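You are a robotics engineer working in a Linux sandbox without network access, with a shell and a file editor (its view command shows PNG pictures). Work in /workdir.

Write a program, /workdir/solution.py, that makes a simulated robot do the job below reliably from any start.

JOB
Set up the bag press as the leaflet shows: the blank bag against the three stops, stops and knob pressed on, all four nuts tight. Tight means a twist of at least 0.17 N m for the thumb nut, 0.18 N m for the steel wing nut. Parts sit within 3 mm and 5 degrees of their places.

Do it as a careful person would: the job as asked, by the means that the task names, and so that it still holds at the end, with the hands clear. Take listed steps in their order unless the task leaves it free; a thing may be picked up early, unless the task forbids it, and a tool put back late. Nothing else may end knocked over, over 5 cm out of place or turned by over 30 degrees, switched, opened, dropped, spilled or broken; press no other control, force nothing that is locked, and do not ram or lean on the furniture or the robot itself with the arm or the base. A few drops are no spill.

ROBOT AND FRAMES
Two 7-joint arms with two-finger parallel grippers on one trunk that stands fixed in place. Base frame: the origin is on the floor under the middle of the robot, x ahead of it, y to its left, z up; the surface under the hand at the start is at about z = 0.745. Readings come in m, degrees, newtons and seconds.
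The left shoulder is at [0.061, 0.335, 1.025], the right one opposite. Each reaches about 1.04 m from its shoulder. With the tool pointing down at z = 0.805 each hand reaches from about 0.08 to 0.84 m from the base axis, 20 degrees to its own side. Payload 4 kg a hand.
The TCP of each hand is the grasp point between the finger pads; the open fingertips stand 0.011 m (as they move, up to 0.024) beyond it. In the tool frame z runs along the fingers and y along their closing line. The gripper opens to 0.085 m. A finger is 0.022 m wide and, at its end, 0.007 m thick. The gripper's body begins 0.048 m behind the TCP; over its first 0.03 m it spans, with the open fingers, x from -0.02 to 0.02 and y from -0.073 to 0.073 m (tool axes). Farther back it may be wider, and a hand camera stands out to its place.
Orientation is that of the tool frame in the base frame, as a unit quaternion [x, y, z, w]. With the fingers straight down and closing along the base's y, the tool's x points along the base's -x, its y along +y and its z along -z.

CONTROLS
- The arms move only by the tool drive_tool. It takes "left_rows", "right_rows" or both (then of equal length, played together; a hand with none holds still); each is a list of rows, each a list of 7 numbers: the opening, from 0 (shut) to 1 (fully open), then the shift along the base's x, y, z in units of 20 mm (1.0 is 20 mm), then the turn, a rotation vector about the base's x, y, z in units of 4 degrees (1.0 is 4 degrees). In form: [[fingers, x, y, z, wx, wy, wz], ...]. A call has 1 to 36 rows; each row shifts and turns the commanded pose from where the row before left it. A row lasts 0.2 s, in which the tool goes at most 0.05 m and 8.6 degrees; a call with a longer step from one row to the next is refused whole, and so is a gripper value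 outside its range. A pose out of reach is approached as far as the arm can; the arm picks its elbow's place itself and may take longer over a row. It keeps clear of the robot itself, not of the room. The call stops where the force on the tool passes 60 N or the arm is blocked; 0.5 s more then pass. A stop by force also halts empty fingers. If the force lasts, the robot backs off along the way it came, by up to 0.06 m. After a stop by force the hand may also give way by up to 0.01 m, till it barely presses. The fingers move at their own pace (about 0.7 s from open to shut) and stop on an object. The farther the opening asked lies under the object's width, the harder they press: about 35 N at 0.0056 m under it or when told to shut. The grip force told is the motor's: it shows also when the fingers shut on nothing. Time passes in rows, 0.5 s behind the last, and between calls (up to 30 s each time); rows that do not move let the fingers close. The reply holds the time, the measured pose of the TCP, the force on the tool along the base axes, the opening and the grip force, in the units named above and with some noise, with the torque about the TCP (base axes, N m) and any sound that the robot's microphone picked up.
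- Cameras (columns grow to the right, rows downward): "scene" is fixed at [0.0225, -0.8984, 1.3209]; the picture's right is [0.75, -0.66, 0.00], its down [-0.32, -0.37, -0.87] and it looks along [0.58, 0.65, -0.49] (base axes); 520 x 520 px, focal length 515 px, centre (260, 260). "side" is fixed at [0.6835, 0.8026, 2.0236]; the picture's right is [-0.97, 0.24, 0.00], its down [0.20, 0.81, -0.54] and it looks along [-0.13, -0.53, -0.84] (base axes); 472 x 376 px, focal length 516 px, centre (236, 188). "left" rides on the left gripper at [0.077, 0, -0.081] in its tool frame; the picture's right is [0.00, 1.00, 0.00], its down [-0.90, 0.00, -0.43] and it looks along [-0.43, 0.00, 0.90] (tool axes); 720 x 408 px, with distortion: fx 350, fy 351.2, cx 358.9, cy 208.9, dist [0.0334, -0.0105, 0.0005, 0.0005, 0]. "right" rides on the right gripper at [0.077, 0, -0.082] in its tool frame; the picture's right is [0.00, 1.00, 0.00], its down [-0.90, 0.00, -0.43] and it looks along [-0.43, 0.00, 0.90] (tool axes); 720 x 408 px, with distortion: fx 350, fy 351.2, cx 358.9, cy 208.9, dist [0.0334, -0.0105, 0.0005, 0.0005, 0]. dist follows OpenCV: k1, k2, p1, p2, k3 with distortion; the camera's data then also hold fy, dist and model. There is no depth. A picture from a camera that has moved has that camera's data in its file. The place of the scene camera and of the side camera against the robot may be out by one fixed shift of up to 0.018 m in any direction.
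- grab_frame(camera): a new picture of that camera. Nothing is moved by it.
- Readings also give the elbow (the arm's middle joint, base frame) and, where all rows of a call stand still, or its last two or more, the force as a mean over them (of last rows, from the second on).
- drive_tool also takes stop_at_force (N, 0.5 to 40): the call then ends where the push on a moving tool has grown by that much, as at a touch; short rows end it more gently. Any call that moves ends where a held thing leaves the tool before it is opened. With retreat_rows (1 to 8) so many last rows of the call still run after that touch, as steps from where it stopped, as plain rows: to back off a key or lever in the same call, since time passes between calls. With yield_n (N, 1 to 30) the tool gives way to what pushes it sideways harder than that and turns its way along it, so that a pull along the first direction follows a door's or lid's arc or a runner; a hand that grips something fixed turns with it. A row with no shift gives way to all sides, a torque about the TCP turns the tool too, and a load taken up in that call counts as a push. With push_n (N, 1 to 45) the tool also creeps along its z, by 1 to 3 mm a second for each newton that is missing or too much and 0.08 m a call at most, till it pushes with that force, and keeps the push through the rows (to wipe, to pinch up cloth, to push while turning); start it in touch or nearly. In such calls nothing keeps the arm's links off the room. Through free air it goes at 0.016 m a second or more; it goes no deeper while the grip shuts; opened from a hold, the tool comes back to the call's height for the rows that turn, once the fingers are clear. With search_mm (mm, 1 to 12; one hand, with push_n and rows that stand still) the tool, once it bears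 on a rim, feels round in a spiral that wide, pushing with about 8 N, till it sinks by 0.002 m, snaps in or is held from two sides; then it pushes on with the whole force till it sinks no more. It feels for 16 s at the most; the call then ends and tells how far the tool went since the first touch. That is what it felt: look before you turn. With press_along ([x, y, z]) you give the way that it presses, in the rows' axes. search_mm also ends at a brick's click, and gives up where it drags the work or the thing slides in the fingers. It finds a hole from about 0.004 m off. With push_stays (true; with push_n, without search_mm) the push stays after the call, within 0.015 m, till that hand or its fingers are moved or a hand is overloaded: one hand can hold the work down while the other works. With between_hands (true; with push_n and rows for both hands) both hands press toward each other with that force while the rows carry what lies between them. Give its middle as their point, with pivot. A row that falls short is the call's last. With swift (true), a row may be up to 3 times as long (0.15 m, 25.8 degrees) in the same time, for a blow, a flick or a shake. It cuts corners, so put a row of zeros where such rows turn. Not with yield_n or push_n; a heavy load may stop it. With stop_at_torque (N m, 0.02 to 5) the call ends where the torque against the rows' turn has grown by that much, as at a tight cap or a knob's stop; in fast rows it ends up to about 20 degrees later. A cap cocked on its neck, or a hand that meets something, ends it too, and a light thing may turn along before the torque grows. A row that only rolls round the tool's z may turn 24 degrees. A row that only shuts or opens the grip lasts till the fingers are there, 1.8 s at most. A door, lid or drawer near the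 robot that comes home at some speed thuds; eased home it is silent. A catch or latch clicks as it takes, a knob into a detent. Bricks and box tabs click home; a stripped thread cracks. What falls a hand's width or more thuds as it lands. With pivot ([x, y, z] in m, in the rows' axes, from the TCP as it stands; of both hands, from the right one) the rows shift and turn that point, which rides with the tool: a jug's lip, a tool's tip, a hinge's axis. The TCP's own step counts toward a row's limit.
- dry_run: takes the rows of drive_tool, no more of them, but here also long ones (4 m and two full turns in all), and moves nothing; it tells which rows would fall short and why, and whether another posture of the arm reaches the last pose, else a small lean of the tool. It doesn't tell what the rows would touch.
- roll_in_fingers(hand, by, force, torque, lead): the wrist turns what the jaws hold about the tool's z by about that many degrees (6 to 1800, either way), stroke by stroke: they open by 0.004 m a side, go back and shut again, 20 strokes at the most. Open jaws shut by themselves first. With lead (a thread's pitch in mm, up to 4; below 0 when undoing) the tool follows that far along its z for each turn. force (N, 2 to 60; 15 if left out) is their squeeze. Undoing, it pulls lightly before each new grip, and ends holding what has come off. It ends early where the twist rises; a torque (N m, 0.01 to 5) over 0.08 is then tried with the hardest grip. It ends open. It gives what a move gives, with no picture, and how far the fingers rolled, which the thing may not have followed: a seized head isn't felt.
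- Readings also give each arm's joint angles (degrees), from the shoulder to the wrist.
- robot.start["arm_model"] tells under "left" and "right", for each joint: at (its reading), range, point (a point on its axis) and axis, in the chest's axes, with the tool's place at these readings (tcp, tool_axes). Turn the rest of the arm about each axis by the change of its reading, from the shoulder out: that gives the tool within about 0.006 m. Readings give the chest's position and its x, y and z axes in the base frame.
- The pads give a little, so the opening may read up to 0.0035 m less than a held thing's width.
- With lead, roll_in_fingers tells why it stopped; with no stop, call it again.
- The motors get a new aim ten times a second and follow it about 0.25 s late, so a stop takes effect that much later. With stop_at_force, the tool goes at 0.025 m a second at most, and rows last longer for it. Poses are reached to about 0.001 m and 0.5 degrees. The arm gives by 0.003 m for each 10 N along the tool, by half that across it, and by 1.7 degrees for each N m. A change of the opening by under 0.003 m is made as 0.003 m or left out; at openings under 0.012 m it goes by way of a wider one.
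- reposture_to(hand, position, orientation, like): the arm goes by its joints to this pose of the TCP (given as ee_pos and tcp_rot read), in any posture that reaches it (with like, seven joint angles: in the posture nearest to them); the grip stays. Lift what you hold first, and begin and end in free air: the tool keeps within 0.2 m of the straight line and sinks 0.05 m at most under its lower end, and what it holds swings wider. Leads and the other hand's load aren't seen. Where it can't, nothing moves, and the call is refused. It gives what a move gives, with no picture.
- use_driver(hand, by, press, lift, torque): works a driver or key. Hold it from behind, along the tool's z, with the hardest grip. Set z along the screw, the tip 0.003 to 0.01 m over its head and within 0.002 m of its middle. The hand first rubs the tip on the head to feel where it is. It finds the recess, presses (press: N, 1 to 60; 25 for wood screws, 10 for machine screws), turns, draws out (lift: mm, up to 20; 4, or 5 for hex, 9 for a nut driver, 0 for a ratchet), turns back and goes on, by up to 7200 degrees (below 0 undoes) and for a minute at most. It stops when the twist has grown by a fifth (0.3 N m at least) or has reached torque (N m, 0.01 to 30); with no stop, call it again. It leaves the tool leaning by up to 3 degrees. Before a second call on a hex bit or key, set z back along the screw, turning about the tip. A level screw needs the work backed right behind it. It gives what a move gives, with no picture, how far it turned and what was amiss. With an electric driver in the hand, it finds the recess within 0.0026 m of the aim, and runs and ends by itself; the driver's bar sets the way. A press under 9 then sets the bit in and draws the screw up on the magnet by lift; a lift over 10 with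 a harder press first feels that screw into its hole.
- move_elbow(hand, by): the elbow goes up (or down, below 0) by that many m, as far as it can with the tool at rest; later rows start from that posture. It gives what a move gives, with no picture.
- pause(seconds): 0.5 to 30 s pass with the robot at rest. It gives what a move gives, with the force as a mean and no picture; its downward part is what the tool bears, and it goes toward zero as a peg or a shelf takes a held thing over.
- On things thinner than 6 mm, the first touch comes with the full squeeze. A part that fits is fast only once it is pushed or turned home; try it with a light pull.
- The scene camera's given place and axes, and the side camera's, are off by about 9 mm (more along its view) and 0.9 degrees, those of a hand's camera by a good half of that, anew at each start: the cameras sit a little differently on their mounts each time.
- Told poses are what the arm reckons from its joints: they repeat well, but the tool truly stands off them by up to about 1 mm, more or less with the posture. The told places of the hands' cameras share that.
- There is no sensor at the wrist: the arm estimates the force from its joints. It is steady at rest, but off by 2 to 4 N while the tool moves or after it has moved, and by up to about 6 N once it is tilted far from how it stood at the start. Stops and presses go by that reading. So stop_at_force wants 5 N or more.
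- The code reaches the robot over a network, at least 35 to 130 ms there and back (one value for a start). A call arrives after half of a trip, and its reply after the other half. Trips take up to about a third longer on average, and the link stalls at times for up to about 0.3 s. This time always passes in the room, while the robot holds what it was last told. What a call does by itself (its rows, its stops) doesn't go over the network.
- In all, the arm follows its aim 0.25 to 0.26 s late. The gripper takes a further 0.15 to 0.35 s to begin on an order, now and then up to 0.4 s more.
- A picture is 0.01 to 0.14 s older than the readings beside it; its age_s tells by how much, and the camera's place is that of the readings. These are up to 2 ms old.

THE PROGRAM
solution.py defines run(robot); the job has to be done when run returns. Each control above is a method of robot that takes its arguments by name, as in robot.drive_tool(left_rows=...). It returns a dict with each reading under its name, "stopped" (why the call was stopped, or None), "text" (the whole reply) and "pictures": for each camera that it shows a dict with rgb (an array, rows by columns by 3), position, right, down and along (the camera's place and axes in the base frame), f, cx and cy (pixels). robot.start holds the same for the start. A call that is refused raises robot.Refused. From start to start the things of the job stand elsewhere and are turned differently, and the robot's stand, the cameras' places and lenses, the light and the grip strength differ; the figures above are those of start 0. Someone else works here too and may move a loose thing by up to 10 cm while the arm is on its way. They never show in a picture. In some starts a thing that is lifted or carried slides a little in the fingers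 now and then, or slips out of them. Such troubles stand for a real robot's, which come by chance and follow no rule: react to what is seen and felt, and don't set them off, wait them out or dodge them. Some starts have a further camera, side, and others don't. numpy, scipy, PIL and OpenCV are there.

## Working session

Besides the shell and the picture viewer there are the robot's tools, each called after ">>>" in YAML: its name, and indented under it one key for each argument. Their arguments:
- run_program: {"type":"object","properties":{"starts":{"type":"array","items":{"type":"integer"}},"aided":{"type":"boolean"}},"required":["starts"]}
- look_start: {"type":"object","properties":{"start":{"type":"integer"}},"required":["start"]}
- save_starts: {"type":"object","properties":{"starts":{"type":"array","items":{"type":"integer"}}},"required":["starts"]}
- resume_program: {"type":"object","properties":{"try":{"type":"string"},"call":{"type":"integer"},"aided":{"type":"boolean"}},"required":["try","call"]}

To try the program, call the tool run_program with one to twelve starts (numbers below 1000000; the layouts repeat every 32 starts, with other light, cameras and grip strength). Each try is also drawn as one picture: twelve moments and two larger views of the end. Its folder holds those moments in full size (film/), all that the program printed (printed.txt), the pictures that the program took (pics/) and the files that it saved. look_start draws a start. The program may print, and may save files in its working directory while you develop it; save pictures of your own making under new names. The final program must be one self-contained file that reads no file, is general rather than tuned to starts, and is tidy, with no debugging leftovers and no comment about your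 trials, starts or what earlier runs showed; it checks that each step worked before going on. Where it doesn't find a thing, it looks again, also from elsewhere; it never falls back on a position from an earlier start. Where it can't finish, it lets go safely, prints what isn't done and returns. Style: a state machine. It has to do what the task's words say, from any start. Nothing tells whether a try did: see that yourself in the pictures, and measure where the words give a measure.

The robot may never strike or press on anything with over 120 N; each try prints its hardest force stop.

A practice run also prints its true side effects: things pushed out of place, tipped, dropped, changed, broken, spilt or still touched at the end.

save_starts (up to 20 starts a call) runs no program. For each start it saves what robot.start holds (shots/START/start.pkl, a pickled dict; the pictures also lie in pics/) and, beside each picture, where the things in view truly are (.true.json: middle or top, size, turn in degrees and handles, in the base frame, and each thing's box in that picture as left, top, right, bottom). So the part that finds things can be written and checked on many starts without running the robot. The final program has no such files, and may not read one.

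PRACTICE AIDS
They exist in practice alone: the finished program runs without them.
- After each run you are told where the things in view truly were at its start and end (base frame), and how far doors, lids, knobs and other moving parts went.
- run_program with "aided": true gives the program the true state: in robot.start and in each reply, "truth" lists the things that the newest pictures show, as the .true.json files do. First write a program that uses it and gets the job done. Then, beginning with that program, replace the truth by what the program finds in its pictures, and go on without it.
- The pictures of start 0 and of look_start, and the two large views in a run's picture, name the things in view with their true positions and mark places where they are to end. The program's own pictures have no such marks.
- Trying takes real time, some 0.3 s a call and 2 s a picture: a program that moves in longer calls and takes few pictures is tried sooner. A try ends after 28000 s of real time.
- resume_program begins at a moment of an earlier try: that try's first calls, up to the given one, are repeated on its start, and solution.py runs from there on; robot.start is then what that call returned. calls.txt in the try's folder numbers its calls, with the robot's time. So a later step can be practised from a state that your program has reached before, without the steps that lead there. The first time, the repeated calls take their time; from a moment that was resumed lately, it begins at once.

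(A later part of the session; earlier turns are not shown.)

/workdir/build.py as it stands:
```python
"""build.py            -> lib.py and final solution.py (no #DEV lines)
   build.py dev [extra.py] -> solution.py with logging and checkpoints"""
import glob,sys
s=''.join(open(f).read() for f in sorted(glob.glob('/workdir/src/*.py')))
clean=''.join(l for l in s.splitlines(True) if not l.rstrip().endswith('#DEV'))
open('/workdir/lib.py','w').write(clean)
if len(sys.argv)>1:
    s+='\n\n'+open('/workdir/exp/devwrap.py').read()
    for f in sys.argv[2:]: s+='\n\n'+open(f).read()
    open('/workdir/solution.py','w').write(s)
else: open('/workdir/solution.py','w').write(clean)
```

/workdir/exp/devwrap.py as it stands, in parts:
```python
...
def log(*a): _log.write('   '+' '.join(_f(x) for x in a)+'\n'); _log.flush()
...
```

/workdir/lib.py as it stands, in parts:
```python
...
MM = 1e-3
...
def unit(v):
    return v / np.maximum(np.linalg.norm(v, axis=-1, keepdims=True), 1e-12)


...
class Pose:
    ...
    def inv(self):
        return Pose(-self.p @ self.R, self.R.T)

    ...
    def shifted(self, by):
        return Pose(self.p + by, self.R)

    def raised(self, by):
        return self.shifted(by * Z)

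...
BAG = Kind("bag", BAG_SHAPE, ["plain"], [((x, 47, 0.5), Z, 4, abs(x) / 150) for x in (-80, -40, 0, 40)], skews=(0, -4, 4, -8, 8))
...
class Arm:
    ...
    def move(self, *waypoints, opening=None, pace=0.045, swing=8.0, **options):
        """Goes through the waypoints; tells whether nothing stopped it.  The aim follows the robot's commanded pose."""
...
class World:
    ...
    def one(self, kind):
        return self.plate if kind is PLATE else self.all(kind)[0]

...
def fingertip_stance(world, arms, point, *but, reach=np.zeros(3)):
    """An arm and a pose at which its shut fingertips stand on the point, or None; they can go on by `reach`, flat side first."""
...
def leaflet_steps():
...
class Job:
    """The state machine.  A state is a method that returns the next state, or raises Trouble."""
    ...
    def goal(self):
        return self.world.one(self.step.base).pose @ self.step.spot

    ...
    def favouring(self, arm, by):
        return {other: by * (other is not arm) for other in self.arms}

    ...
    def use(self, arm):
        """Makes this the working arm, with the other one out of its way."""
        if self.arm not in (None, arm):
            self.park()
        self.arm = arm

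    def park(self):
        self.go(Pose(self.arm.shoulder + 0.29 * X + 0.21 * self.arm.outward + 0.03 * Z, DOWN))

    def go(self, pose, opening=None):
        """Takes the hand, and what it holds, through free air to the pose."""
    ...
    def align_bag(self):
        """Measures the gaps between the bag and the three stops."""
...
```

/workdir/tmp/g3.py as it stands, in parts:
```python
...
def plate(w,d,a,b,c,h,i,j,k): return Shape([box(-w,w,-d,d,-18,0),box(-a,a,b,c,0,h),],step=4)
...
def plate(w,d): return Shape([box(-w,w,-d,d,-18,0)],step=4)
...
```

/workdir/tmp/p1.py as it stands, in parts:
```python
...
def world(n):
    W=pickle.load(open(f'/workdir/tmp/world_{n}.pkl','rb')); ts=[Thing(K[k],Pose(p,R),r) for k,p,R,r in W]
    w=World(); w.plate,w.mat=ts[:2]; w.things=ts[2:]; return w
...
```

```bash
cd /workdir && cat > tmp/tm.py <<'E'
import sys,re,collections
for run in sys.argv[1:]:
    S=[(m[1],m[2],int(m[4])) for l in open(f'/workdir/runs/{run}/log.txt') if (m:=re.match(r'(\w+) (.*?) ?#(\d+) t(\d+) v(\d+)',l))]
    c=collections.Counter(); k=collections.Counter()
    for a,b in zip(S,S[1:]): c[a[0]]+=b[2]-a[2]; k[a[1]]+=b[2]-a[2]
    print(run,c.most_common(7)); print('   ',k.most_common(7))
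E
python3 tmp/tm.py 040_start292 040_start302 040_start303 040_start291; grep -n "^screw_thumb" -A45 runs/040_start292/log.txt | cut -c1-130 | head -70
```

```text
040_start292 [('follow_hunch', 626), ('screw_wing_nut', 349), ('screw_thumb_nut', 265), ('grasp', 257), ('seat', 254), ('inspect', 227), ('search', 165)]
    [('rest', 751), ('wing nut', 500), ('stop', 432), ('thumb nut', 332), ('bag', 293), ('keeper', 77), ('jaw', 75)]
040_start302 [('screw_thumb_nut', 767), ('screw_wing_nut', 371), ('seat', 271), ('grasp', 265), ('inspect', 236), ('carry', 96), ('check', 89)]
    [('thumb nut', 849), ('wing nut', 466), ('stop', 249), ('bag', 169), ('jaw', 138), ('keeper', 118), ('hinge block', 110)]
040_start303 [('screw_thumb_nut', 757), ('screw_wing_nut', 397), ('grasp', 356), ('inspect', 306), ('seat', 219), ('carry', 112), ('check', 84)]
    [('thumb nut', 833), ('wing nut', 511), ('stop', 231), ('hinge bar', 207), ('bag', 194), ('keeper', 109), ('jaw', 107)]
040_start291 [('seat', 343), ('screw_wing_nut', 342), ('grasp', 319), ('screw_thumb_nut', 300), ('inspect', 255), ('carry', 120), ('check', 89)]
    [('thumb nut', 549), ('wing nut', 467), ('squeegee', 224), ('stop', 219), ('bag', 180), ('keeper', 91), ('hinge block', 90)]
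518:screw_thumb_nut thumb nut #694 t1428 v61 right
519-   strokes right 0 96.4 -13.6 5.9
520-   stroke 5.9 [0.62 -0.691 0.43] [2.0 -2.0 -2.5] [22.4]
521-   stroke 5.6 [0.82 -0.991 0.636] [0.6 -1.4 -1.2] [24.0]
522-   stroke 5.3 [0.32 -0.591 0.141] [2.2 -1.9 -0.3] [22.0]
523-   stroke 5.0 [0.42 -0.491 -0.153] [0.1 -3.3 -0.4] [24.0]
524-   stroke 4.7 [0.62 -0.591 -0.247] [-0.6 -3.7 -1.1] [22.0]
525-   stroke 4.4 [0.42 -0.591 -0.242] [2.3 -1.1 -0.4] [24.0]
526-   stroke 4.1 [-0.18 -0.791 -0.136] [0.7 -3.9 -0.3] [22.0]
527-   stroke 3.8 [0.32 -0.591 -0.131] [-0.8 -2.8 -1] [24.0]
528-   stroke 3.5 [0.02 -0.691 -0.025] [0.4 -2.8 -1.2] [22.0]
529-   stroke 3.2 [0.42 -0.891 -0.12] [3.2 -1.3 -0.1] [24.0]
530-   stroke 2.9 [0.42 -0.591 0.386] [2.0 0.5 0.3] [22.0]
531-   stroke 2.6 [0.02 -0.391 -0.309] [1.6 -1.4 -0.3] [24.0]
532-   stroke 2.3 [0.22 -0.391 -0.303] [3.3 -1 0.8] [22.0]
533-   stroke 1.974 [0.22 -0.491 -0.197] [1.8 -2.0 -0.1] [24.0]
534-   stroke 1.669 [0.12 -0.591 0.208] [1.4 -0.4 -0.1] [22.0]
535-   stroke 1.363 [-0.28 -0.191 0.614] [0 -4.0 0.8] [23.1]
536-   stroke 1.058 [-0.68 -0.091 0.519] [-1.4 -3.4 0.5] [23.5]
537-   stroke 0.752 [-0.58 -0.291 0.125] [-0.3 -3.8 -1.4] [24.0 23.1 22.4 23.5 24.0]
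538-check thumb nut #789 t1584 v61 right
539-   move_elbow 0.037
540-   in place [-0.092 1.045 0.394] [-0.37 0.513 1.044] 0.81 0.895
541-choose thumb nut #794 t1589 v62 right
542-inspect thumb nut #794 t1589 v62 right
543-   inspect thumb nut ([1.025 -0.589 0.101] [0.369 -0.352 0.754] 4.3 0 1.289)
544-plan thumb nut #798 t1596 v63 right
545-   transfer right final 0.376 w 23.4 pick [0.369 -0.354 0.783] -70.7 [4.7 1.649 -0] put [0.568 -0.195 0.831] 105.0 [-4.8 -1.29
546-grasp thumb nut #798 t1596 v63 right
547-   pregrasp [0.111 0.254 -0] [-0 -0 0.02] (85.2 102.3) 0.81
548-   gripped 0.022 0.023 [0.331 -0.276 -0.222]
549-carry thumb nut #804 t1605 v64 right
550-   held ([0.645 0.005 0] [0 -0.002 -0]) ([0.708 0.005 -0.076] [0.001 -0.007 -0]) (0.792 0.793)
551-   base [-0.315 -0.15 0] 0.98
552-seat thumb nut #806 t1611 v66 right
553-   seat [0.119 0.351 6.0] [-0.073 0 0.131] [0.8 0.6 -0.7] stopped in row 9 (right hand): the force on the to
554-fasten thumb nut #811 t1618 v66 right
555:screw_thumb_nut thumb nut #811 t1618 v66 right
556-   strokes right 0 175.3 -144.7 6.0
557-   stroke 6.0 [-0.277 -0.926 -0.368] [-0.6 -5.7 -0.9] [24.0]
558-   stroke 5.2 [0.423 -0.626 -0.88] [-0.5 -4.8 0] [23.5]
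559-   stroke 4.3 [-0.077 -0.826 -0.991] [0.3 -4.4 -0.7] [22.4]
560-   stroke 3.4 [0.023 -0.726 -0.102] [-0.6 -5.1 -1.3] [22.0]
561-   stroke 2.5 [0.023 -0.426 -0.913] [-0.4 -4.2 0.6] [22.0]
562-   stroke 1.601 [0.223 -0.326 -0.924] [1.6 -4.1 -1] [22.0]
563-   stroke 0.712 [0.923 -0.026 0.065] [2.1 -2.3 -1.1] [22.9 23.5 24.0 23.1 22.4]
564-check thumb nut #851 t1727 v66 right
565-   move_elbow 0.108
566-   in place [0.871 -0.033 0.693] [0.16 0.341 0.657] 0.805 0.888
567-choose bag #856 t1733 v67 right
568-inspect bag #856 t1733 v67 right
569-   inspect bag ([0.696 24.3 -2.2] [0.605 0.24 0.815] -89.8 93.1 1.034)
570-plan bag #861 t1748 v68 left
571-   transfer left final 0.026 w 4.0 pick [0.601 0.24 0.878] -89.8 [0.25 -3.1 0] put [0.393 -0.101 0.894] -90.0 [0 0 -0]
572-grasp bag #861 t1748 v68 left
573-   pregrasp [0.012 -0.001 0] [0 0 -0.109] (76.2 115.7) 0.642
574-   gripped 0.001 0.004 [-0.034 -0.657 0.469]
575-carry bag #867 t1758 v69 left
576-lay_bag bag #868 t1763 v69 left
577-align_bag bag #872 t1775 v69 left
578-   bag [1.867 1.66 0.01] -0.09 1.318
579-nudge_bag bag #876 t1780 v70 left
580-   nudged [-4.4 -0.01 0] [0.189 0.303 0.3] 0.555 [1.7 1.3 -1.6]
581-align_bag bag #880 t1790 v70 left
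582-   go failed False None [-0.047 -0.138 0.147]
583-   reposture_to None
584-   bag [1.848 1.664 -0.006] -0.065 1.325
585-nudge_bag bag #886 t1804 v71 left
586-   nudged [-0.009 4.3 -0] [0.98 0.331 -0.4] -1.924 [1.5 1.6 -1.3]
587-align_bag bag #890 t1813 v71 left
```

```bash
cd /workdir && awk '/^choose squeegee/{f=1} /SHOVE/{f=0} f' runs/040_start291/log.txt | cut -c1-180; echo ======; awk '/^choose screen/{f=1} /^choose jaw/{f=0} f' runs/040_start298/log.txt | cut -c1-180; echo =====;  awk '/^choose hinge bar/{f=1} /^choose keeper/{f=0} f' runs/040_start303/log.txt | cut -c1-180
```

```text
choose squeegee #918 t1812 v114 right
inspect squeegee #918 t1812 v114 right
   inspect squeegee ([-0.499 0.153 -2.5] [0.779 -0.327 0.751] 16.5 0.999 1.064)
plan squeegee #922 t1818 v115 right
   transfer right final 0.716 w 17.2 pick [0.74 -0.338 0.816] 16.5 [-0.358 -0.933 0] put [0.408 -0.07 0.838] 89.9 [-0 -0 0]
grasp squeegee #922 t1818 v115 right
   pregrasp [-0.183 -0.595 0] [0 -0 -0.048] (59.4 88.9) 0.646
   gripped 0.018 0.017 [-0.067 0.275 -0.165]
carry squeegee #928 t1829 v116 right
   held ([-1.647 -0.015 -0.001] [-0.001 -0.007 -0]) ([-0.392 0.002 -1.177] [0.001 -1.376 0]) (0.47 0.665)
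   base [-1.41 3.1 0] 0.703
seat squeegee #930 t1834 v118 right
   seat [0.536 -0.046 12.5] [0.074 -0.245 0.052] [0.3 -0.5 -1.1] stopped in row 9 (right hand): the force on the to
   seat [0.636 -3.6 -0.791] [2.9 -0.003 0.376] [1 -0.1 -1.4] stopped in row 2 (right hand): it sank and bears a
fasten squeegee #936 t1845 v118 right
check squeegee #936 t1845 v118 right
   in place [-0.208 0.609 5.4] [2.8 1.77 0.471] 0.468 0.882
   TROUBLE it does not sit at its place
recover squeegee #940 t1849 v119 right
choose squeegee #940 t1849 v119 right
track_plate squeegee #940 t1849 v119 right
   plate [-0.406 -1.436 0.001] -0.026 (1.021)
choose squeegee #944 t1856 v119 right
inspect squeegee #944 t1856 v119 right
   in place [0.385 1.772 6.6] [7.0 0.924 0.26] 0.612 0.838
   inspect squeegee ([-0.074 -0.192 -0.143] [0.406 -0.022 0.78] 89.9 8.5 1.012)
plan squeegee #948 t1861 v121 right
   transfer right final 0.095 w 17.2 pick [0.407 -0.032 0.85] 90.0 [8.5 0.665 -0] put [0.406 -0.028 0.843] 89.9 [-0 -0 0]
grasp squeegee #948 t1861 v121 right
   pregrasp [0.265 0.078 0] [0 0 0.348] (99.7 165.9) 0.59
   gripped 0.018 0.017 [-0.465 -0.824 -0.385]
carry squeegee #954 t1882 v122 right
   held ([-0.2 -0.02 -0] [-0.001 0.001 -0.001]) ([-2.1 -0.004 -3.3] [-0.001 -4.2 -0.008]) (0.41 0.512)
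   base [0.585 1.182 0.001] 0.676
seat squeegee #956 t1883 v124 right
   seat [0.133 -0.796 13.5] [0.517 0.001 -0.021] [0.3 0.1 -2.2] stopped in row 9 (right hand): the force on the to
   TEXT (the right tool went since the first touch: [-0.0014, 0.0016, -0.0041])
   seat [-0.567 0.704 9.4] [2.1 0.09 -0.261] [0.5 0.5 2.3] 
   TEXT (the right tool went since the first touch: [0.0008, 0.0033, -0.0007])
   seat [-0.167 2.7 8.9] [2.1 0.037 1.197] [-0.8 0.7 -2.6] 
   TEXT (the right tool went since the first touch: [0.0021, -0.0008, -0.0007])
   MISS [-1.7 -0.9 2.0] [-0.071 -1.388 0.174] [-1 -0.3 -2.2] 
   seat [0.733 1.404 10.0] [1.573 -0.101 0.543] [-1 -0.3 -2.2] 
   TEXT (the right tool went since the first touch: [-0.0006, -0.0019, -0.0004])
   seat [-0.267 -0.996 7.0] [1.245 -0.201 -1.163] [0.8 0.7 1] 
   TROUBLE it does not go down
recover squeegee #967 t1962 v124 right
set_down squeegee #968 t1963 v124 right
   MISS [1.14 -0.526 3.6] [0.161 -0.009 0.01] [0.3 -3.5 5.8] 
   set down [1.14 -0.526 3.1] None
choose squeegee #972 t1973 v124 right
track_plate squeegee #972 t1973 v124 right
   plate [1.066 -0.914 0.001] 0.015 (1.138)
choose squeegee #976 t1978 v124 right
inspect squeegee #976 t1978 v124 right
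   inspect squeegee ([4.1 -5.0 -6.4] [0.484 -0.312 0.751] -59.7 2.1 1.045)
plan squeegee #980 t1983 v125 right
   transfer right final 0.02 w 17.2 pick [0.485 -0.314 0.822] -59.7 [2.0 0.45 -0] put [0.408 -0.028 0.843] 90.0 [-0 -0 0]
grasp squeegee #980 t1983 v125 right
   pregrasp [-0.891 1.125 0] [0 -0.001 0.181] (86.5 165.9) 0.512
   gripped 0.018 0.017 [0.189 -0.324 -0.176]
carry squeegee #986 t2001 v126 right
   held ([0.508 -0.014 -0] [-0.001 0.002 -0.001]) ([0.901 0.001 -2.6] [0.007 0.925 -0.009]) (0.354 0.564)
   base [-1.085 0.887 0] 0.674
seat squeegee #988 t2006 v128 right
   seat [0.162 -0.268 1.179] [-0.371 -0.158 -0.249] [0.4 -0.7 -2.0] stopped in row 14 (right hand): the force on the t
fasten squeegee #993 t2015 v128 right
check squeegee #993 t2015 v128 right
   in place [-0.057 0.65 -0.238] [-0.468 0.684 -0.159] 0.606 0.838
======
choose screen #487 t998 v67 left
inspect screen #487 t998 v67 left
   inspect screen ([0.314 0.167 -0.03] [0.463 0.376 0.753] -10.1 0.097 0.985)
plan screen #491 t1005 v68 left
   transfer left final 0.237 w 20.0 pick [0.552 0.36 0.784] 79.9 [0.094 -0.024 0] put [0.547 -0.072 0.806] 0.204 [0 -0 0]
sight_bar screen #491 t1005 v68 left
   base [0.317 2.6 0.002] 0.783
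grasp screen #495 t1012 v69 left
   pregrasp [-0.104 0.944 0.003] [-0.003 0.005 0.016] (171.2 249.8) 0.677
   gripped 0.02 0.02 [-0.1 0.714 0.137]
carry screen #501 t1021 v70 left
   held ([-0.312 -0.017 0] [0 -0.004 -0.001]) ([-0.581 -0.001 -1.502] [-0 -2.2 -0.004]) (0.705 0.853)
seat screen #503 t1027 v71 left
   TROUBLE it meets something on its way in
recover screen #509 t1036 v71 left
set_down screen #510 t1037 v71 left
   set down [0.461 -0.023 1.557] None
choose screen #514 t1045 v71 left
inspect screen #514 t1045 v71 left
   inspect screen ([0.954 -1.225 -3.0] [0.552 0.281 0.753] 179.9 0.299 1.013)
plan screen #518 t1049 v72 left
   transfer left final 0.237 w 20.0 pick [0.642 0.281 0.784] -90.1 [0.24 -0.179 0] put [0.547 0.111 0.806] 0.205 [0 0 -0]
sight_bar screen #518 t1049 v72 left
   base [-0.144 0.157 0.002] 0.752
grasp screen #522 t1058 v73 left
   pregrasp [-0.651 -0.767 -0.001] [-0.001 0.001 0.048] (184.0 237.8) 0.764
   gripped 0.02 0.02 [-0.137 0.525 -0.645]
carry screen #528 t1070 v74 left
   held ([1.053 0.013 0] [0.001 0.019 0.002]) ([-1.376 0.008 0.736] [0.001 0.803 0.014]) (0.537 0.812)
seat screen #530 t1073 v75 left
   seat [-1.549 -0.015 -1.863] [-0.226 -0.23 0.012] [-3.9 1.3 2.4] stopped in row 4 (left hand): the force on the too
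fasten screen #540 t1090 v75 left
check screen #540 t1090 v75 left
   in place [1.182 -1.295 -1.359] [0.177 0.061 -0.055] 0.726 0.411
recheck_bag jaw #544 t1093 v76 left
align_bag bag #544 t1093 v76 left
   bag [-0.473 1.146 0.008] -0.124 1.125
nudge_bag bag #548 t1096 v77 left
   nudged [-3.9 -0.014 0] [0.993 -0.184 0.2] 0.858 [0 0.5 3.4]
align_bag bag #552 t1107 v77 left
   bag [-0.512 1.025 -0.014] -0.102 1.163
nudge_bag bag #556 t1113 v78 left
   nudged [-3.8 -0.013 0] [0.539 -0.223 -0] 1.079 [1.1 -1 1]
align_bag bag #560 t1124 v78 left
   bag [-0.546 1.014 -0.015] -0.108 1.172
=====
choose hinge bar #215 t393 v39 right
inspect hinge bar #215 t393 v39 right
   inspect hinge bar ([0.011 -0.504 0.973] [0.879 0.334 0.756] 96.2 1.07 1.065)
plan hinge bar #220 t406 v40 left
   transfer left ROUGH 4.9 w 5.6 pick [0.857 0.388 0.817] 0 [-0 -20.0 0] put [0.632 0.034 0.834] 0 [-0 -20.0 0]
grasp hinge bar #220 t406 v40 left
   pregrasp [0.02 -0.152 -0.001] [-0 -0.002 -0.208] (463.9 589.1) 0.784
   gripped 0.006 0.006 [0.332 0.434 0.085]
carry hinge bar #226 t416 v41 left
   STOPPED stopped in row 4 (left hand): the held thing left the tool
   go failed True stopped in row 4 (left hand): the held thing left the tool [-0.225 -0.354 -0.083]
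   TROUBLE it slipped out of the fingers
recover hinge bar #227 t418 v41 left
choose hinge bar #227 t418 v41 left
inspect hinge bar #227 t418 v41 left
   inspect hinge bar ([8.8 17.1 -0.587] [0.888 0.351 0.755] 97.9 0.379 1.168)
plan hinge bar #231 t423 v42 left
   transfer left ROUGH 6.0 w 5.4 pick [0.864 0.404 0.818] 0 [0 -20.0 0] put [0.63 0.034 0.836] 0 [0 -20.0 0]
grasp hinge bar #231 t423 v42 left
   pregrasp [-0.027 -0.004 -0] [-0.001 -0.001 -0.078] (494.5 590.1) 0.834
   gripped 0.006 0.005 [-0.866 0.376 -0.416]
   STOPPED stopped in row 4 (left hand): the held thing left the tool
   TROUBLE it slipped out of the fingers
recover hinge bar #237 t446 v43 left
choose hinge bar #237 t446 v43 left
track_plate hinge bar #237 t446 v43 left
   plate [1.109 -1.523 0] 0.068 (1.063)
choose hinge bar #241 t452 v43 left
inspect hinge bar #241 t452 v43 left
   inspect hinge bar ([6.1 5.9 0.261] [0.893 0.357 0.755] 99.0 0.091 1.16)
plan hinge bar #245 t459 v44 left
   transfer left ROUGH 6.8 w 5.4 pick [0.868 0.41 0.818] 0 [0 -20.0 0] put [0.655 0.042 0.835] -15.0 [-5.2 -19.3 0]
grasp hinge bar #245 t459 v44 left
   pregrasp [-0.114 -0.154 -0.001] [0.001 -0 0.013] (496.7 590.4) 0.837
   gripped 0.006 0.005 [-0.069 0.164 -0.332]
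carry hinge bar #251 t482 v45 left
   STOPPED stopped in row 3 (left hand): the held thing left the tool
   go failed True stopped in row 3 (left hand): the held thing left the tool [-0.191 -0.364 -0.081]
   TROUBLE it slipped out of the fingers
recover hinge bar #252 t483 v45 left
choose hinge bar #252 t483 v45 left
inspect hinge bar #252 t483 v45 left
   inspect hinge bar ([20.9 11.6 0.247] [0.892 0.364 0.755] 105.7 0.352 1.088)
plan hinge bar #256 t488 v46 left
   transfer left ROUGH 6.3 w 5.6 pick [0.902 0.311 0.81] 30.0 [15.0 -26.0 0] put [0.675 -0.07 0.828] 30.0 [15.0 -26.0 0]
grasp hinge bar #256 t488 v46 left
   pregrasp [0.467 -0.088 0.002] [0.001 -0.002 -0.074] (290.8 393.6) 0.733
   gripped 0.005 0.006 [0.996 0.551 -0.952]
carry hinge bar #262 t511 v47 left
set_down hinge bar #264 t518 v47 left
   set down [-0.175 -0.478 0.106] None
choose hinge bar #268 t523 v47 left
inspect hinge bar #268 t523 v47 left
   inspect hinge bar ([-0.694 -0.044 -0.943] [0.665 -0.016 0.772] 106.0 0.118 1.257)
plan hinge bar #273 t534 v48 right
   transfer right final 3.9 w 16.0 pick [0.655 -0.013 0.801] 106.0 [-19.3 -5.6 0] put [0.75 -0.036 0.801] -90.0 [20.0 -0.001 0]
grasp hinge bar #273 t534 v48 right
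   pregrasp [0.214 0.92 -0.002] [-0.001 0.002 -0.049] (201.4 279.3) 0.713
   gripped 0.016 0.016 [0.04 0.057 0.328]
carry hinge bar #279 t561 v49 right
   held ([-0.181 -0.057 0.001] [-0.004 -0.027 -0.012]) ([-1.332 -0.04 0.598] [-0.022 -0.492 -0.049]) (0.556 0.657)
   base [-1.23 -1.011 -0] 0.653
seat hinge bar #282 t572 v51 right
   seat [-1.009 -0.248 11.4] [-0.755 0.187 -0.116] [-0.7 2.1 -1.5] stopped in row 10 (right hand): the force on the t
   seat [-0.909 2.8 4.8] [0.057 -0.174 0.068] [0.5 1.9 -1.2] stopped in row 2 (right hand): it sank and bears a
   seat [1.391 2.6 -0.168] [0.39 1.116 0.213] [-0.9 1.3 0.9] stopped in row 2 (right hand): it sank and bears a
fasten hinge bar #289 t595 v51 right
check hinge bar #289 t595 v51 right
   in place [0.847 2.5 0.311] [-0.186 -0.132 -0.039] 0.739 0.889
```

```bash
cd /workdir && awk '/^choose thumb nut/{f=1} /^choose bag/{f=0} f' runs/040_start291/log.txt | grep -v "stroke " | cut -c1-180 | head -120; echo ======; awk '/^choose bag/{f=1} /^choose screen/{f=0} f' runs/040_start299/log.txt | grep "^   " | cut -c1-140
```

```text
choose thumb nut #265 t508 v51 right
inspect thumb nut #265 t508 v51 right
   inspect thumb nut ([0.379 -2.4 0.889] [0.451 -0.238 0.754] -8.4 0 1.206)
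plan thumb nut #270 t519 v52 left
   transfer left final 0.355 w 23.4 pick [0.451 -0.238 0.784] -68.4 [-0 -0 0] put [0.668 0.089 0.832] -75.0 [0 0 -0]
grasp thumb nut #270 t519 v52 left
   pregrasp [-0.107 -0.445 -0] [-0 -0 0.015] (80.2 102.3) 0.762
   gripped 0.022 0.023 [-0.019 -0.233 -0.064]
carry thumb nut #276 t528 v53 left
   STOPPED stopped in row 6 (left hand): the held thing left the tool
   go failed True stopped in row 6 (left hand): the held thing left the tool [0.134 0.246 0.04]
   TROUBLE it slipped out of the fingers
recover thumb nut #277 t531 v53 left
choose thumb nut #277 t531 v53 left
inspect thumb nut #277 t531 v53 left
   inspect thumb nut ([-16.2 -49.4 3.3] [0.497 -0.159 0.783] -4.4 90.4 1.13)
choose thumb nut #281 t535 v54 left
inspect thumb nut #281 t535 v54 left
   inspect thumb nut ([0.469 -2.9 1.632] [0.468 -0.304 0.754] 0.009 0 1.214)
plan thumb nut #285 t541 v55 left
   transfer left final 1.174 w 23.4 pick [0.467 -0.301 0.783] -60.0 [-8.7 -5.0 0] put [0.667 0.092 0.831] -75.0 [-9.7 -2.6 0]
grasp thumb nut #285 t541 v55 left
   pregrasp [0.105 0.143 -0] [0 0 -0.031] (80.6 100.2) 0.781
   gripped 0.022 0.023 [-0.64 -0.778 0.728]
carry thumb nut #291 t551 v56 left
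   STOPPED stopped in row 8 (left hand): the held thing left the tool
   go failed True stopped in row 8 (left hand): the held thing left the tool [0.114 0.269 0.038]
   TROUBLE it slipped out of the fingers
recover thumb nut #292 t554 v56 left
choose thumb nut #292 t554 v56 left
track_plate thumb nut #292 t554 v56 left
   plate [0.707 -2.4 0.001] -0.176 (1.099)
choose thumb nut #296 t559 v56 left
inspect thumb nut #296 t559 v56 left
   inspect thumb nut False
   TROUBLE it is not where it was seen
recover thumb nut #300 t568 v57 left
choose thumb nut #300 t568 v57 left
search_nearby thumb nut #300 t568 v57 left
      plate's pins [-6.5 17.8 20.1] -90.2 0 0
      leaflet's easel [37.4 282.4 113.6] -90.1 0.171 0
      bag's stand [-321.0 160.6 -7.5] -90.0 0 0
      bag [-321.1 157.3 42.4] -90.0 93.2 0.916
      screen [-312.8 -52.0 -4.7] -90.0 0.152 0.905
      squeegee [295.0 233.4 14.2] 16.3 0.534 0.887
      holder [306.4 152.4 -9.7] -89.9 0.532 1.174
      jaw [348.9 -15.1 -14.1] -89.7 12.1 1.265
      jaw [410.6 -15.0 -14.0] -90.2 12.1 1.235
      knob [474.3 -190.0 -14.3] 1.171 0.017 1.163
      wing nut [356.0 -85.4 -12.0] 179.2 93.9 1.076
      wing nut [398.2 -99.5 -11.9] 164.7 89.8 1.083
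      stop [-135.0 1.3 9.0] -90.2 0 1.123
      stop [-122.0 -68.2 9.0] -90.2 0 1.102
      stop [122.0 -68.2 9.0] -90.2 0 1.121
      rest [-83.0 -95.2 11.0] -90.2 0 1.284
      rest [83.0 -95.2 11.0] -90.2 0 1.152
      hinge block [-118.0 119.2 10.5] -90.2 0 1.314
      hinge block [118.0 119.2 10.5] -90.2 0 1.352
      hinge bar [-0 93.0 22.0] -90.2 0 0.964
      keeper [-118.0 119.0 25.5] -90.2 0 1.33
      keeper [118.0 119.0 25.5] -90.2 0 1.287
      thumb nut [127.2 -41.5 11.3] -4.4 90.4 1.13
   plate [0.547 -0.031 0.772] -90.2 hunches ((0.578 yellow [202.5 -19.8]))
choose thumb nut #309 t590 v57 right
follow_hunch thumb nut #309 t590 v57 right
   hunch [0.526 -0.234 0.762] (thumb nut 1.178)
choose thumb nut #313 t596 v57 right
inspect thumb nut #313 t596 v57 right
   inspect thumb nut ([-0.77 -0.678 -0.014] [0.533 -0.234 0.76] 8.5 50.0 1.274)
plan thumb nut #318 t608 v58 left
   transfer left final 2.8 w 23.4 pick [0.511 -0.236 0.783] -172.7 [3.5 -39.8 0] put [0.666 0.084 0.834] 29.8 [5.0 -8.7 0]
grasp thumb nut #318 t608 v58 left
   pregrasp [-0.592 -0.413 -0.001] [0 -0 0.063] (66.4 96.1) 0.67
   gripped 0.022 0.023 [-0.353 -0.002 -0.343]
carry thumb nut #324 t618 v59 left
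   held ([0.01 -0.008 0] [-0 -0 -0]) ([-0.69 -0.008 0.843] [-0.001 -0.431 -0]) (0.779 0.803)
   base [0.615 1.231 0] 0.995
seat thumb nut #326 t626 v61 left
   seat [-0.407 0.178 9.5] [0 0.266 -0.006] [-1.3 -0.3 -1.7] stopped in row 7 (left hand): the force on the too
   TEXT (the left tool went since the first touch: [-0.0018, 0.0006, -0.0009])
   seat [-2.6 1.078 5.5] [0.58 -1.718 -0.575] [-0.5 -0.3 2.6] 
   MISS [-0.617 -1.728 -2.3] [-0.216 0.781 0.099] [-1.4 -2.3 -2.6] 
fasten thumb nut #333 t652 v61 left
screw_thumb_nut thumb nut #333 t652 v61 left
   strokes left 0 127.9 -12.1 5.7
check thumb nut #438 t832 v61 left
   in place [-1.182 -0.093 -0.554] [-0.181 0.674 -0.403] 0.829 0.856
choose thumb nut #442 t835 v62 left
inspect thumb nut #442 t835 v62 left
   inspect thumb nut ([-0.443 2.0 0.368] [0.496 -0.157 0.784] -175.9 90.0 1.099)
plan thumb nut #447 t850 v63 right
   transfer right STAGE 2.2 w 23.4 pick [0.515 -0.156 0.801] 4.1 [-1.795 24.9 0] put [0.51 -0.027 0.801] 90.0 [22.9 -0 0]
grasp thumb nut #447 t850 v63 right
   pregrasp [1.339 0.809 -0.001] [-0 0 0.099] (72.0 102.3) 0.684
   gripped 0.022 0.023 [0.666 0.571 0.259]
carry thumb nut #453 t863 v64 right
   move_elbow 0.039
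   held ([-0.826 0.001 0] [-0 -0 0]) ([-2.1 0.001 1.487] [-0 -0.237 -0]) (0.705 0.827)
set_down thumb nut #456 t870 v65 right
   MISS [0.608 0.033 3.5] [-0.21 -0.175 0.047] [-1.9 -1.5 5.5] 
   set down [0.608 0.033 3.0] None
choose thumb nut #460 t876 v65 right
inspect thumb nut #460 t876 v65 right
   inspect thumb nut ([0.681 1.819 -2.1] [0.512 -0.026 0.778] -92.9 49.9 1.288)
plan thumb nut #464 t880 v66 right
   transfer right final 2.9 w 23.4 pick [0.512 -0.007 0.8] 87.9 [-34.9 0.278 0] put [0.665 -0.145 0.831] -45.2 [-10.6 -10.6 0]
grasp thumb nut #464 t880 v66 right
   pregrasp [-0.313 1.809 -0.001] [-0 -0 0.025] (59.4 94.1) 0.612
   gripped 0.022 0.023 [0.034 -0.561 0.106]
   STOPPED stopped in row 4 (right hand): the held thing left the tool
   TROUBLE it slipped out of the fingers
recover thumb nut #470 t892 v67 right
choose thumb nut #470 t892 v67 right
inspect thumb nut #470 t892 v67 right
   inspect thumb nut ([-0.861 -8.3 -2.8] [0.511 -0.026 0.772] -5.6 0 1.302)
plan thumb nut #474 t896 v68 right
   transfer right final 0.237 w 23.4 pick [0.511 -0.026 0.802] -50.6 [-0 -0 0] put [0.669 -0.149 0.832] 29.8 [-0 -0 0]
grasp thumb nut #474 t896 v68 right
   move_elbow 0.024
   pregrasp [0.994 -1.094 -0] [0 0 0.015] (87.8 102.3) 0.834
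======
   inspect bag ([-1.187 -1.14 1.44] [0.804 0.24 0.817] -90.1 92.9 1.064)
   transfer left final 2.2 w 4.0 pick [0.798 0.281 0.879] -90.0 [-0.355 -10.9 0] put [0.592 -0.061 0.894] -90.0 [0 0 -0]
   pregrasp [1.7 0.943 0] [0 -0.001 -0.111] (112.6 174.9) 0.633
   gripped 0.001 0.004 [-0.254 -0.464 0.283]
   MISS [-3.3 0.049 0.443] [-0.067 -1.159 0.169] [1.5 0.8 2.6] 
   MISS [-3.1 0.849 0.477] [-0.243 -1.378 -0.323] [2.1 -0.5 3.5] 
   MISS [-28.2 0.85 -39.3] [-0.243 -1.378 -0.323] [2.0 -0.4 3.2] 
   go failed False None [-0.084 -0.038 0.128]
   reposture_to None
   bag [2.1 2.5 0.031] -0.744 1.198
   TROUBLE it does not come to lie against the stops
   in place [0.514 -2.0 0.609] [0.066 0.157 -0.699] 0.934 0.995
   bag [1.39 2.3 0.054] -0.796 1.301
   MISS [-0.055 -0.161 3.3] [0.27 0.003 0.228] [-0.5 -1.5 4.9] 
   nudged [-6.7 -0.021 0] [0.6 -0.139 0.3] 1.136 [2.6 -0.2 2.5]
   go failed False None [-0.05 -0.133 0.147]
   reposture_to None
   bag [1.49 -0.24 0.047] 0.227 1.294
   nudged [-0.014 4.0 0] [0.409 -0.031 -0.8] -3.1 [1.7 0.2 1.1]
   bag [-0.188 0.025 0.042] 0.271 1.293
```

```bash
cd /workdir && cat > exp/over.py <<'E'
def HOOK(job):
    def finish(self):
        print(os.getcwd())
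        py=self.world.plate.pose.p[1]; most={-3:1.5,-2:2.5,-1:4,0:7}[round((py-0.02)/0.05)]
        self.steps=[s for s in leaflet_steps() if s.kind is BAG]; bag=self.thing=self.world.one(BAG); bag.base=None; pad=6.65*MM
        for over in [o for o in (0.5,1.5,2.5,4,7) if o<=most]:
            for inward,edge in ((-X,(145,0,0)),(-Y,(-20,57.5,0))):
                edge=np.multiply(edge,MM); start=bag.pose(edge-(pad+2*MM)*inward)
                reach=self.goal.R@inward*((edge-self.goal.inv(start))@inward-pad+over*MM)
                arm,pose=fingertip_stance(self.world,self.favouring(self.arm,2),start,bag,reach=reach)
                self.use(arm); self.go(pose.raised(0.015),0); arm.move(pose.raised(0.014),pose.raised(-2*MM),pace=0.004)
                pose=pose.raised(arm.pose.p[2]-pose.p[2]-0.2*MM); arm.move(pose); f0=arm.force
                arm.move(pose.shifted(reach),pace=0.002)
                log('OVER',over,inward,'lag',(arm.aim.p-arm.pose.p)@unit(reach)/MM,'force',(arm.force-f0)@unit(reach),arm.force)
                arm.move(pose.shifted(reach-2*MM*unit(reach)),pose.raised(0.03),pace=0.01)
            p0=self.world.plate.pose.p; self.align_bag(); log('plate moved',(self.world.plate.pose.p-p0)/MM)
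        self.steps=[]; self.park()
    Job.finish=finish
E
echo '{"real":2400,"troubles":6,"only":["stop","bag"]}' > tmp/conf.json && python3 build.py dev exp/over.py
```

```text
(no output)
```

>>> run_program:
  starts: [21,5,9,19]

```text
start 21: the program ran to its end; ended at 336 s after 173 calls; force stops 0; side effects: none; picture: runs/041_start21/film.png
truly, at the start (base frame, m): screen rest middle [0.386, -0.6, 0.765], turned -120.0 degrees; screen rest middle [0.457, -0.431, 0.765], turned -8.0 degrees; hinge block middle [0.56, -0.345, 0.764], turned -90.0 degrees; hinge block middle [0.503, -0.343, 0.764], turned -5.0 degrees; hinge bar middle [0.573, 0.278, 0.776], turned 90.0 degrees; hinge keeper middle [0.612, -0.588, 0.758], turned 63.0 degrees; hinge keeper middle [0.651, -0.531, 0.758], turned -85.0 degrees; flat paper bag middle [0.654, 0.19, 0.815], turned -90.0 degrees; small printing screen middle [0.414, 0.214, 0.768], turned -107.0 degrees; clamp jaw middle [0.479, -0.482, 0.759], turned -90.0 degrees; clamp jaw middle [0.479, -0.544, 0.759], turned -90.0 degrees; small squeegee middle [0.729, -0.465, 0.787], turned 31.0 degrees; register stop middle [0.339, -0.341, 0.763], turned 107.0 degrees; register stop middle [0.34, -0.394, 0.763], turned -154.0 degrees; register stop middle [0.323, -0.458, 0.763], turned 113.0 degrees; thumb nut middle [0.378, -0.325, 0.762], turned -96.0 degrees
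truly, at the end (base frame, m): screen rest middle [0.386, -0.6, 0.765], turned -120.0 degrees; screen rest middle [0.457, -0.431, 0.765], turned -8.0 degrees; hinge block middle [0.56, -0.345, 0.764], turned -90.0 degrees; hinge block middle [0.503, -0.343, 0.764], turned -5.0 degrees; hinge bar middle [0.573, 0.278, 0.776], turned 90.0 degrees; hinge keeper middle [0.612, -0.588, 0.758], turned 63.0 degrees; hinge keeper middle [0.651, -0.531, 0.758], turned -85.0 degrees; flat paper bag middle [0.494, -0.149, 0.773], turned -90.0 degrees; small printing screen middle [0.414, 0.214, 0.768], turned -107.0 degrees; clamp jaw middle [0.479, -0.482, 0.759], turned -90.0 degrees; clamp jaw middle [0.479, -0.544, 0.759], turned -90.0 degrees; small squeegee middle [0.729, -0.465, 0.787], turned 31.0 degrees; register stop middle [0.497, 0.005, 0.781], turned 160.0 degrees; register stop middle [0.428, -0.008, 0.781], turned -74.0 degrees; register stop middle [0.428, -0.252, 0.781], turned 96.0 degrees; thumb nut middle [0.378, -0.325, 0.762], turned -96.0 degrees
/workdir/runs/041_start21
left 0 t 336 real 348 calls 173

start 5: the program ran to its end; ended at 362 s after 181 calls; force stops 0; side effects: none; picture: runs/041_start5/film.png
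truly, at the start (base frame, m): screen rest middle [0.67, -0.286, 0.765], turned 33.0 degrees; screen rest middle [0.756, -0.418, 0.765], turned 72.0 degrees; hinge block middle [0.584, -0.549, 0.764], turned 161.0 degrees; hinge block middle [0.61, -0.357, 0.764], turned -90.0 degrees; hinge bar middle [0.638, 0.232, 0.776], turned -90.0 degrees; hinge keeper middle [0.68, -0.537, 0.758], turned 43.0 degrees; hinge keeper middle [0.47, -0.49, 0.758], turned 1.0 degrees; flat paper bag middle [0.704, 0.24, 0.815], turned -90.0 degrees; small printing screen middle [0.447, 0.316, 0.768], turned 90.0 degrees; clamp jaw middle [0.529, -0.432, 0.759], turned -90.0 degrees; clamp jaw middle [0.529, -0.494, 0.759], turned -90.0 degrees; small squeegee middle [0.697, -0.39, 0.789], turned -90.0 degrees; register stop middle [0.379, -0.291, 0.763], turned -22.0 degrees; register stop middle [0.379, -0.376, 0.763], turned -124.0 degrees; register stop middle [0.395, -0.415, 0.763], turned 171.0 degrees; thumb nut middle [0.443, -0.31, 0.762], turned -43.0 degrees
truly, at the end (base frame, m): screen rest middle [0.67, -0.286, 0.765], turned 33.0 degrees; screen rest middle [0.756, -0.418, 0.765], turned 72.0 degrees; hinge block middle [0.584, -0.549, 0.764], turned 161.0 degrees; hinge block middle [0.61, -0.357, 0.764], turned -90.0 degrees; hinge bar middle [0.638, 0.232, 0.776], turned -90.0 degrees; hinge keeper middle [0.68, -0.537, 0.758], turned 43.0 degrees; hinge keeper middle [0.47, -0.49, 0.758], turned 1.0 degrees; flat paper bag middle [0.544, -0.099, 0.773], turned -90.0 degrees; small printing screen middle [0.447, 0.316, 0.768], turned 90.0 degrees; clamp jaw middle [0.529, -0.432, 0.759], turned -90.0 degrees; clamp jaw middle [0.529, -0.494, 0.759], turned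 -90.0 degrees; small squeegee middle [0.697, -0.39, 0.789], turned -90.0 degrees; register stop middle [0.547, 0.055, 0.781], turned 81.0 degrees; register stop middle [0.478, 0.042, 0.781], turned -3.0 degrees; register stop middle [0.478, -0.202, 0.781], turned -96.0 degrees; thumb nut middle [0.443, -0.31, 0.762], turned -43.0 degrees
/workdir/runs/041_start5
left 0 t 362 real 359 calls 181

start 9: the program ran to its end; ended at 421 s after 202 calls; force stops 0; side effects: none; picture: runs/041_start9/film.png
truly, at the start (base frame, m): screen rest middle [0.674, -0.229, 0.765], turned -115.0 degrees; screen rest middle [0.591, -0.479, 0.765], turned 165.0 degrees; hinge block middle [0.61, -0.245, 0.764], turned -90.0 degrees; hinge block middle [0.587, -0.316, 0.764], turned 160.0 degrees; hinge bar middle [0.638, 0.282, 0.776], turned -90.0 degrees; hinge keeper middle [0.761, -0.377, 0.758], turned -2.0 degrees; hinge keeper middle [0.505, -0.5, 0.758], turned -167.0 degrees; flat paper bag middle [0.704, 0.29, 0.815], turned -90.0 degrees; small printing screen middle [0.495, 0.282, 0.768], turned -90.0 degrees; clamp jaw middle [0.529, -0.382, 0.759], turned -90.0 degrees; clamp jaw middle [0.529, -0.444, 0.759], turned -90.0 degrees; small squeegee middle [0.662, -0.404, 0.787], turned -92.0 degrees; register stop middle [0.41, -0.245, 0.763], turned -90.0 degrees; register stop middle [0.366, -0.284, 0.763], turned 157.0 degrees; register stop middle [0.381, -0.37, 0.763], turned 82.0 degrees; thumb nut middle [0.467, -0.245, 0.762], turned -90.0 degrees
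truly, at the end (base frame, m): screen rest middle [0.674, -0.229, 0.765], turned -115.0 degrees; screen rest middle [0.591, -0.479, 0.765], turned 165.0 degrees; hinge block middle [0.61, -0.245, 0.764], turned -90.0 degrees; hinge block middle [0.587, -0.316, 0.764], turned 160.0 degrees; hinge bar middle [0.638, 0.282, 0.776], turned -90.0 degrees; hinge keeper middle [0.761, -0.377, 0.758], turned -2.0 degrees; hinge keeper middle [0.505, -0.5, 0.758], turned -167.0 degrees; flat paper bag middle [0.545, -0.049, 0.773], turned -90.0 degrees; small printing screen middle [0.495, 0.282, 0.768], turned -90.0 degrees; clamp jaw middle [0.529, -0.382, 0.759], turned -90.0 degrees; clamp jaw middle [0.529, -0.444, 0.759], turned -90.0 degrees; small squeegee middle [0.662, -0.404, 0.787], turned -92.0 degrees; register stop middle [0.547, 0.105, 0.781], turned -175.0 degrees; register stop middle [0.478, 0.092, 0.781], turned -124.0 degrees; register stop middle [0.478, -0.152, 0.781], turned 149.0 degrees; thumb nut middle [0.467, -0.245, 0.762], turned -90.0 degrees
/workdir/runs/041_start9
left 0 t 421 real 417 calls 202

start 19: the program ran to its end; ended at 451 s after 229 calls; force stops 0; side effects: none; picture: runs/041_start19/film.png
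truly, at the start (base frame, m): screen rest middle [0.608, -0.178, 0.765], turned -97.0 degrees; screen rest middle [0.434, -0.447, 0.765], turned 152.0 degrees; hinge block middle [0.535, -0.243, 0.764], turned 161.0 degrees; hinge block middle [0.299, -0.074, 0.76], turned -177.0 degrees; hinge bar middle [0.588, 0.332, 0.776], turned -90.0 degrees; hinge keeper middle [0.739, -0.29, 0.758], turned -68.0 degrees; hinge keeper middle [0.591, -0.374, 0.758], turned -130.0 degrees; flat paper bag middle [0.654, 0.34, 0.815], turned -90.0 degrees; small printing screen middle [0.445, 0.332, 0.768], turned -90.0 degrees; clamp jaw middle [0.479, -0.332, 0.759], turned -90.0 degrees; clamp jaw middle [0.479, -0.394, 0.759], turned -90.0 degrees; small squeegee middle [0.663, -0.418, 0.787], turned 67.0 degrees; register stop middle [0.351, -0.225, 0.763], turned -94.0 degrees; register stop middle [0.336, -0.285, 0.763], turned 173.0 degrees; register stop middle [0.339, -0.344, 0.763], turned 108.0 degrees; thumb nut middle [0.417, -0.195, 0.762], turned -90.0 degrees
truly, at the end (base frame, m): screen rest middle [0.608, -0.178, 0.765], turned -97.0 degrees; screen rest middle [0.434, -0.447, 0.765], turned 152.0 degrees; hinge block middle [0.535, -0.243, 0.764], turned 161.0 degrees; hinge block middle [0.299, -0.074, 0.76], turned -177.0 degrees; hinge bar middle [0.588, 0.332, 0.776], turned -90.0 degrees; hinge keeper middle [0.739, -0.29, 0.758], turned -68.0 degrees; hinge keeper middle [0.591, -0.374, 0.758], turned -130.0 degrees; flat paper bag middle [0.494, 0.001, 0.773], turned -90.0 degrees; small printing screen middle [0.445, 0.332, 0.768], turned -90.0 degrees; clamp jaw middle [0.479, -0.332, 0.759], turned -90.0 degrees; clamp jaw middle [0.479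, -0.394, 0.759], turned -90.0 degrees; small squeegee middle [0.663, -0.418, 0.787], turned 67.0 degrees; register stop middle [0.497, 0.155, 0.781], turned -11.0 degrees; register stop middle [0.428, 0.142, 0.781], turned -132.0 degrees; register stop middle [0.428, -0.102, 0.781], turned 174.0 degrees; thumb nut middle [0.417, -0.195, 0.762], turned -90.0 degrees
/workdir/runs/041_start19
left 0 t 451 real 440 calls 229
```

```bash
cd /workdir && for s in 21 5 9 19; do echo == $s; grep "OVER\|   bag \[[-0-9. ]*\] [-0-9.]* [0-9.]*$\|plate moved\|nudged\|TROUBLE" runs/041_start$s/log.txt | cut -c1-130; done
```

```text
== 21
   bag [2.5 0.546 0.008] 0.076 1.316
   nudged [0.001 5.0 0] [0.299 -0.13 0.7] -2.0 [1.6 0 -2.3]
   bag [0.068 0.695 -0.001] -0.026 1.298
   OVER 0.5 [-1 -0 -0] lag 0.289 force -0.9 [2.2 -0.5 -1.7]
   OVER 0.5 [-0 -1 -0] lag 0.735 force -1 [2.2 0.9 -2.1]
   bag [0.182 -0.433 0.025] 0.163 1.296
   plate moved [-0.187 -0.029 0]
   OVER 1.5 [-1 -0 -0] lag 0.66 force -0.5 [3.0 0.4 -2.5]
   OVER 1.5 [-0 -1 -0] lag 0.622 force 1.3 [1.6 1.3 1]
   bag [-0.669 -0.665 0.019] 0.121 1.308
   plate moved [0.016 0.184 0]
== 5
   bag [4.2 0.816 -0.007] 0.03 1.304
   nudged [0.003 6.7 0] [0.246 0.126 0.3] -2.4 [2.0 2.0 -0.6]
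   bag [0.125 0.666 0] -0.047 1.303
   OVER 0.5 [-1 -0 -0] lag -0.207 force -0.6 [1.6 1 -0.6]
   OVER 0.5 [-0 -1 -0] lag 0.119 force 0.2 [1.2 2.0 2.1]
   bag [0.144 0.529 0] -0.076 1.301
   plate moved [-0.017 0.122 0]
   OVER 1.5 [-1 -0 -0] lag 0.515 force 0.6 [1 1.9 -0.8]
   OVER 1.5 [-0 -1 -0] lag -0.064 force -1.3 [3.5 1.1 3.3]
   bag [0.461 -0.227 0.001] -0.008 1.297
   plate moved [-0.001 -0.057 0]
   OVER 2.5 [-1 -0 -0] lag 0.059 force -0.8 [0.2 -0.5 1.2]
   OVER 2.5 [-0 -1 -0] lag 0.637 force -3.0 [3.0 1.2 3.4]
   bag [-0.796 -0.576 -0.012] -0.041 1.295
   plate moved [0.233 -0.028 0]
== 9
   bag [3.8 0.137 0.011] 0.145 1.275
   nudged [0.025 6.3 0] [-0.88 -0.557 -0.2] -1.35 [-0.3 -0.7 0.7]
   bag [-0.654 0.163 0.029] 0.07 1.259
   OVER 0.5 [-1 -0 -0] lag -0.301 force -2.9 [-0.5 -2.9 -0.1]
   OVER 0.5 [-0 -1 -0] lag 0.275 force -0.601 [0.5 -0.3 0.1]
   bag [-0.542 -0.068 0.024] -0.019 1.288
   plate moved [-0.13 0.174 0]
   OVER 1.5 [-1 -0 -0] lag 1.273 force -3.5 [-0.5 -3.2 -0.2]
   OVER 1.5 [-0 -1 -0] lag 1.202 force -2.5 [3.1 -0.9 2.1]
   bag [-0.659 -0.006 0.025] 0.019 1.286
   plate moved [0.03 0.101 0]
   OVER 2.5 [-1 -0 -0] lag 2.2 force -2.7 [0.1 -3.5 -0.2]
   OVER 2.5 [-0 -1 -0] lag 0.576 force -1.4 [0.8 -0.4 1.9]
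   bag [-0.423 -0.136 0.026] 0.033 1.27
   plate moved [-0.073 -0.128 0]
   OVER 4 [-1 -0 -0] lag 3.4 force -5.4 [-0.2 -5.9 0.1]
   OVER 4 [-0 -1 -0] lag 0.743 force -2.3 [2.1 -0.9 2.9]
   bag [-0.649 -0.333 0.021] 0.182 1.231
   plate moved [0.021 0.079 0]
== 19
   bag [4.3 0.281 -0.035] 0.194 1.286
   nudged [0.01 6.8 0] [0.316 0.682 -0.3] -1.894 [2.0 -2.6 0.3]
   bag [3.7 0.364 -0.035] 0.15 1.304
   nudged [0.01 6.2 0] [-0.27 -0.226 -0.3] -2.2 [-0.4 -3.1 -1.9]
   bag [-1.034 0.589 -0.044] 0.116 1.303
   OVER 0.5 [-1 -0 -0] lag 0.408 force -2.5 [-0.7 -2.2 0.5]
   OVER 0.5 [-0 -1 -0] lag 0.266 force -0.701 [2.1 -0.3 1]
   bag [-0.963 -0.039 -0.036] 0.182 1.298
   plate moved [-0.011 -0.167 0]
   OVER 1.5 [-1 -0 -0] lag 0.04 force -1.298 [0.7 -0.1 -0.3]
   OVER 1.5 [-0 -1 -0] lag 0.575 force -1.101 [1.2 -2.2 0.5]
   bag [-0.997 -0.324 -0.048] 0.149 1.303
   plate moved [0.114 0.018 0]
   OVER 2.5 [-1 -0 -0] lag -0.342 force -1.002 [-1.5 -1.6 1.3]
   OVER 2.5 [-0 -1 -0] lag 0.662 force -1.899 [1.7 0.5 1.4]
   bag [-0.899 -0.629 -0.044] 0.011 1.293
   plate moved [-0.017 0.265 0]
   OVER 4 [-1 -0 -0] lag 3.2 force -4.2 [1.6 -5.8 -0.6]
   OVER 4 [-0 -1 -0] lag 1.979 force -2.7 [2.8 0.7 2.1]
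   bag [-0.884 -0.596 -0.04] 0.04 1.265
   plate moved [-0.058 -0.229 0]
   OVER 7 [-1 -0 -0] lag 5.7 force -8.1 [2.1 -8.2 -0.4]
   OVER 7 [-0 -1 -0] lag 0.137 force -1.401 [1.3 -0.7 2.0]
   bag [-0.821 -0.617 -0.039] 0.02 1.309
   plate moved [-0.128 0.131 0]
```

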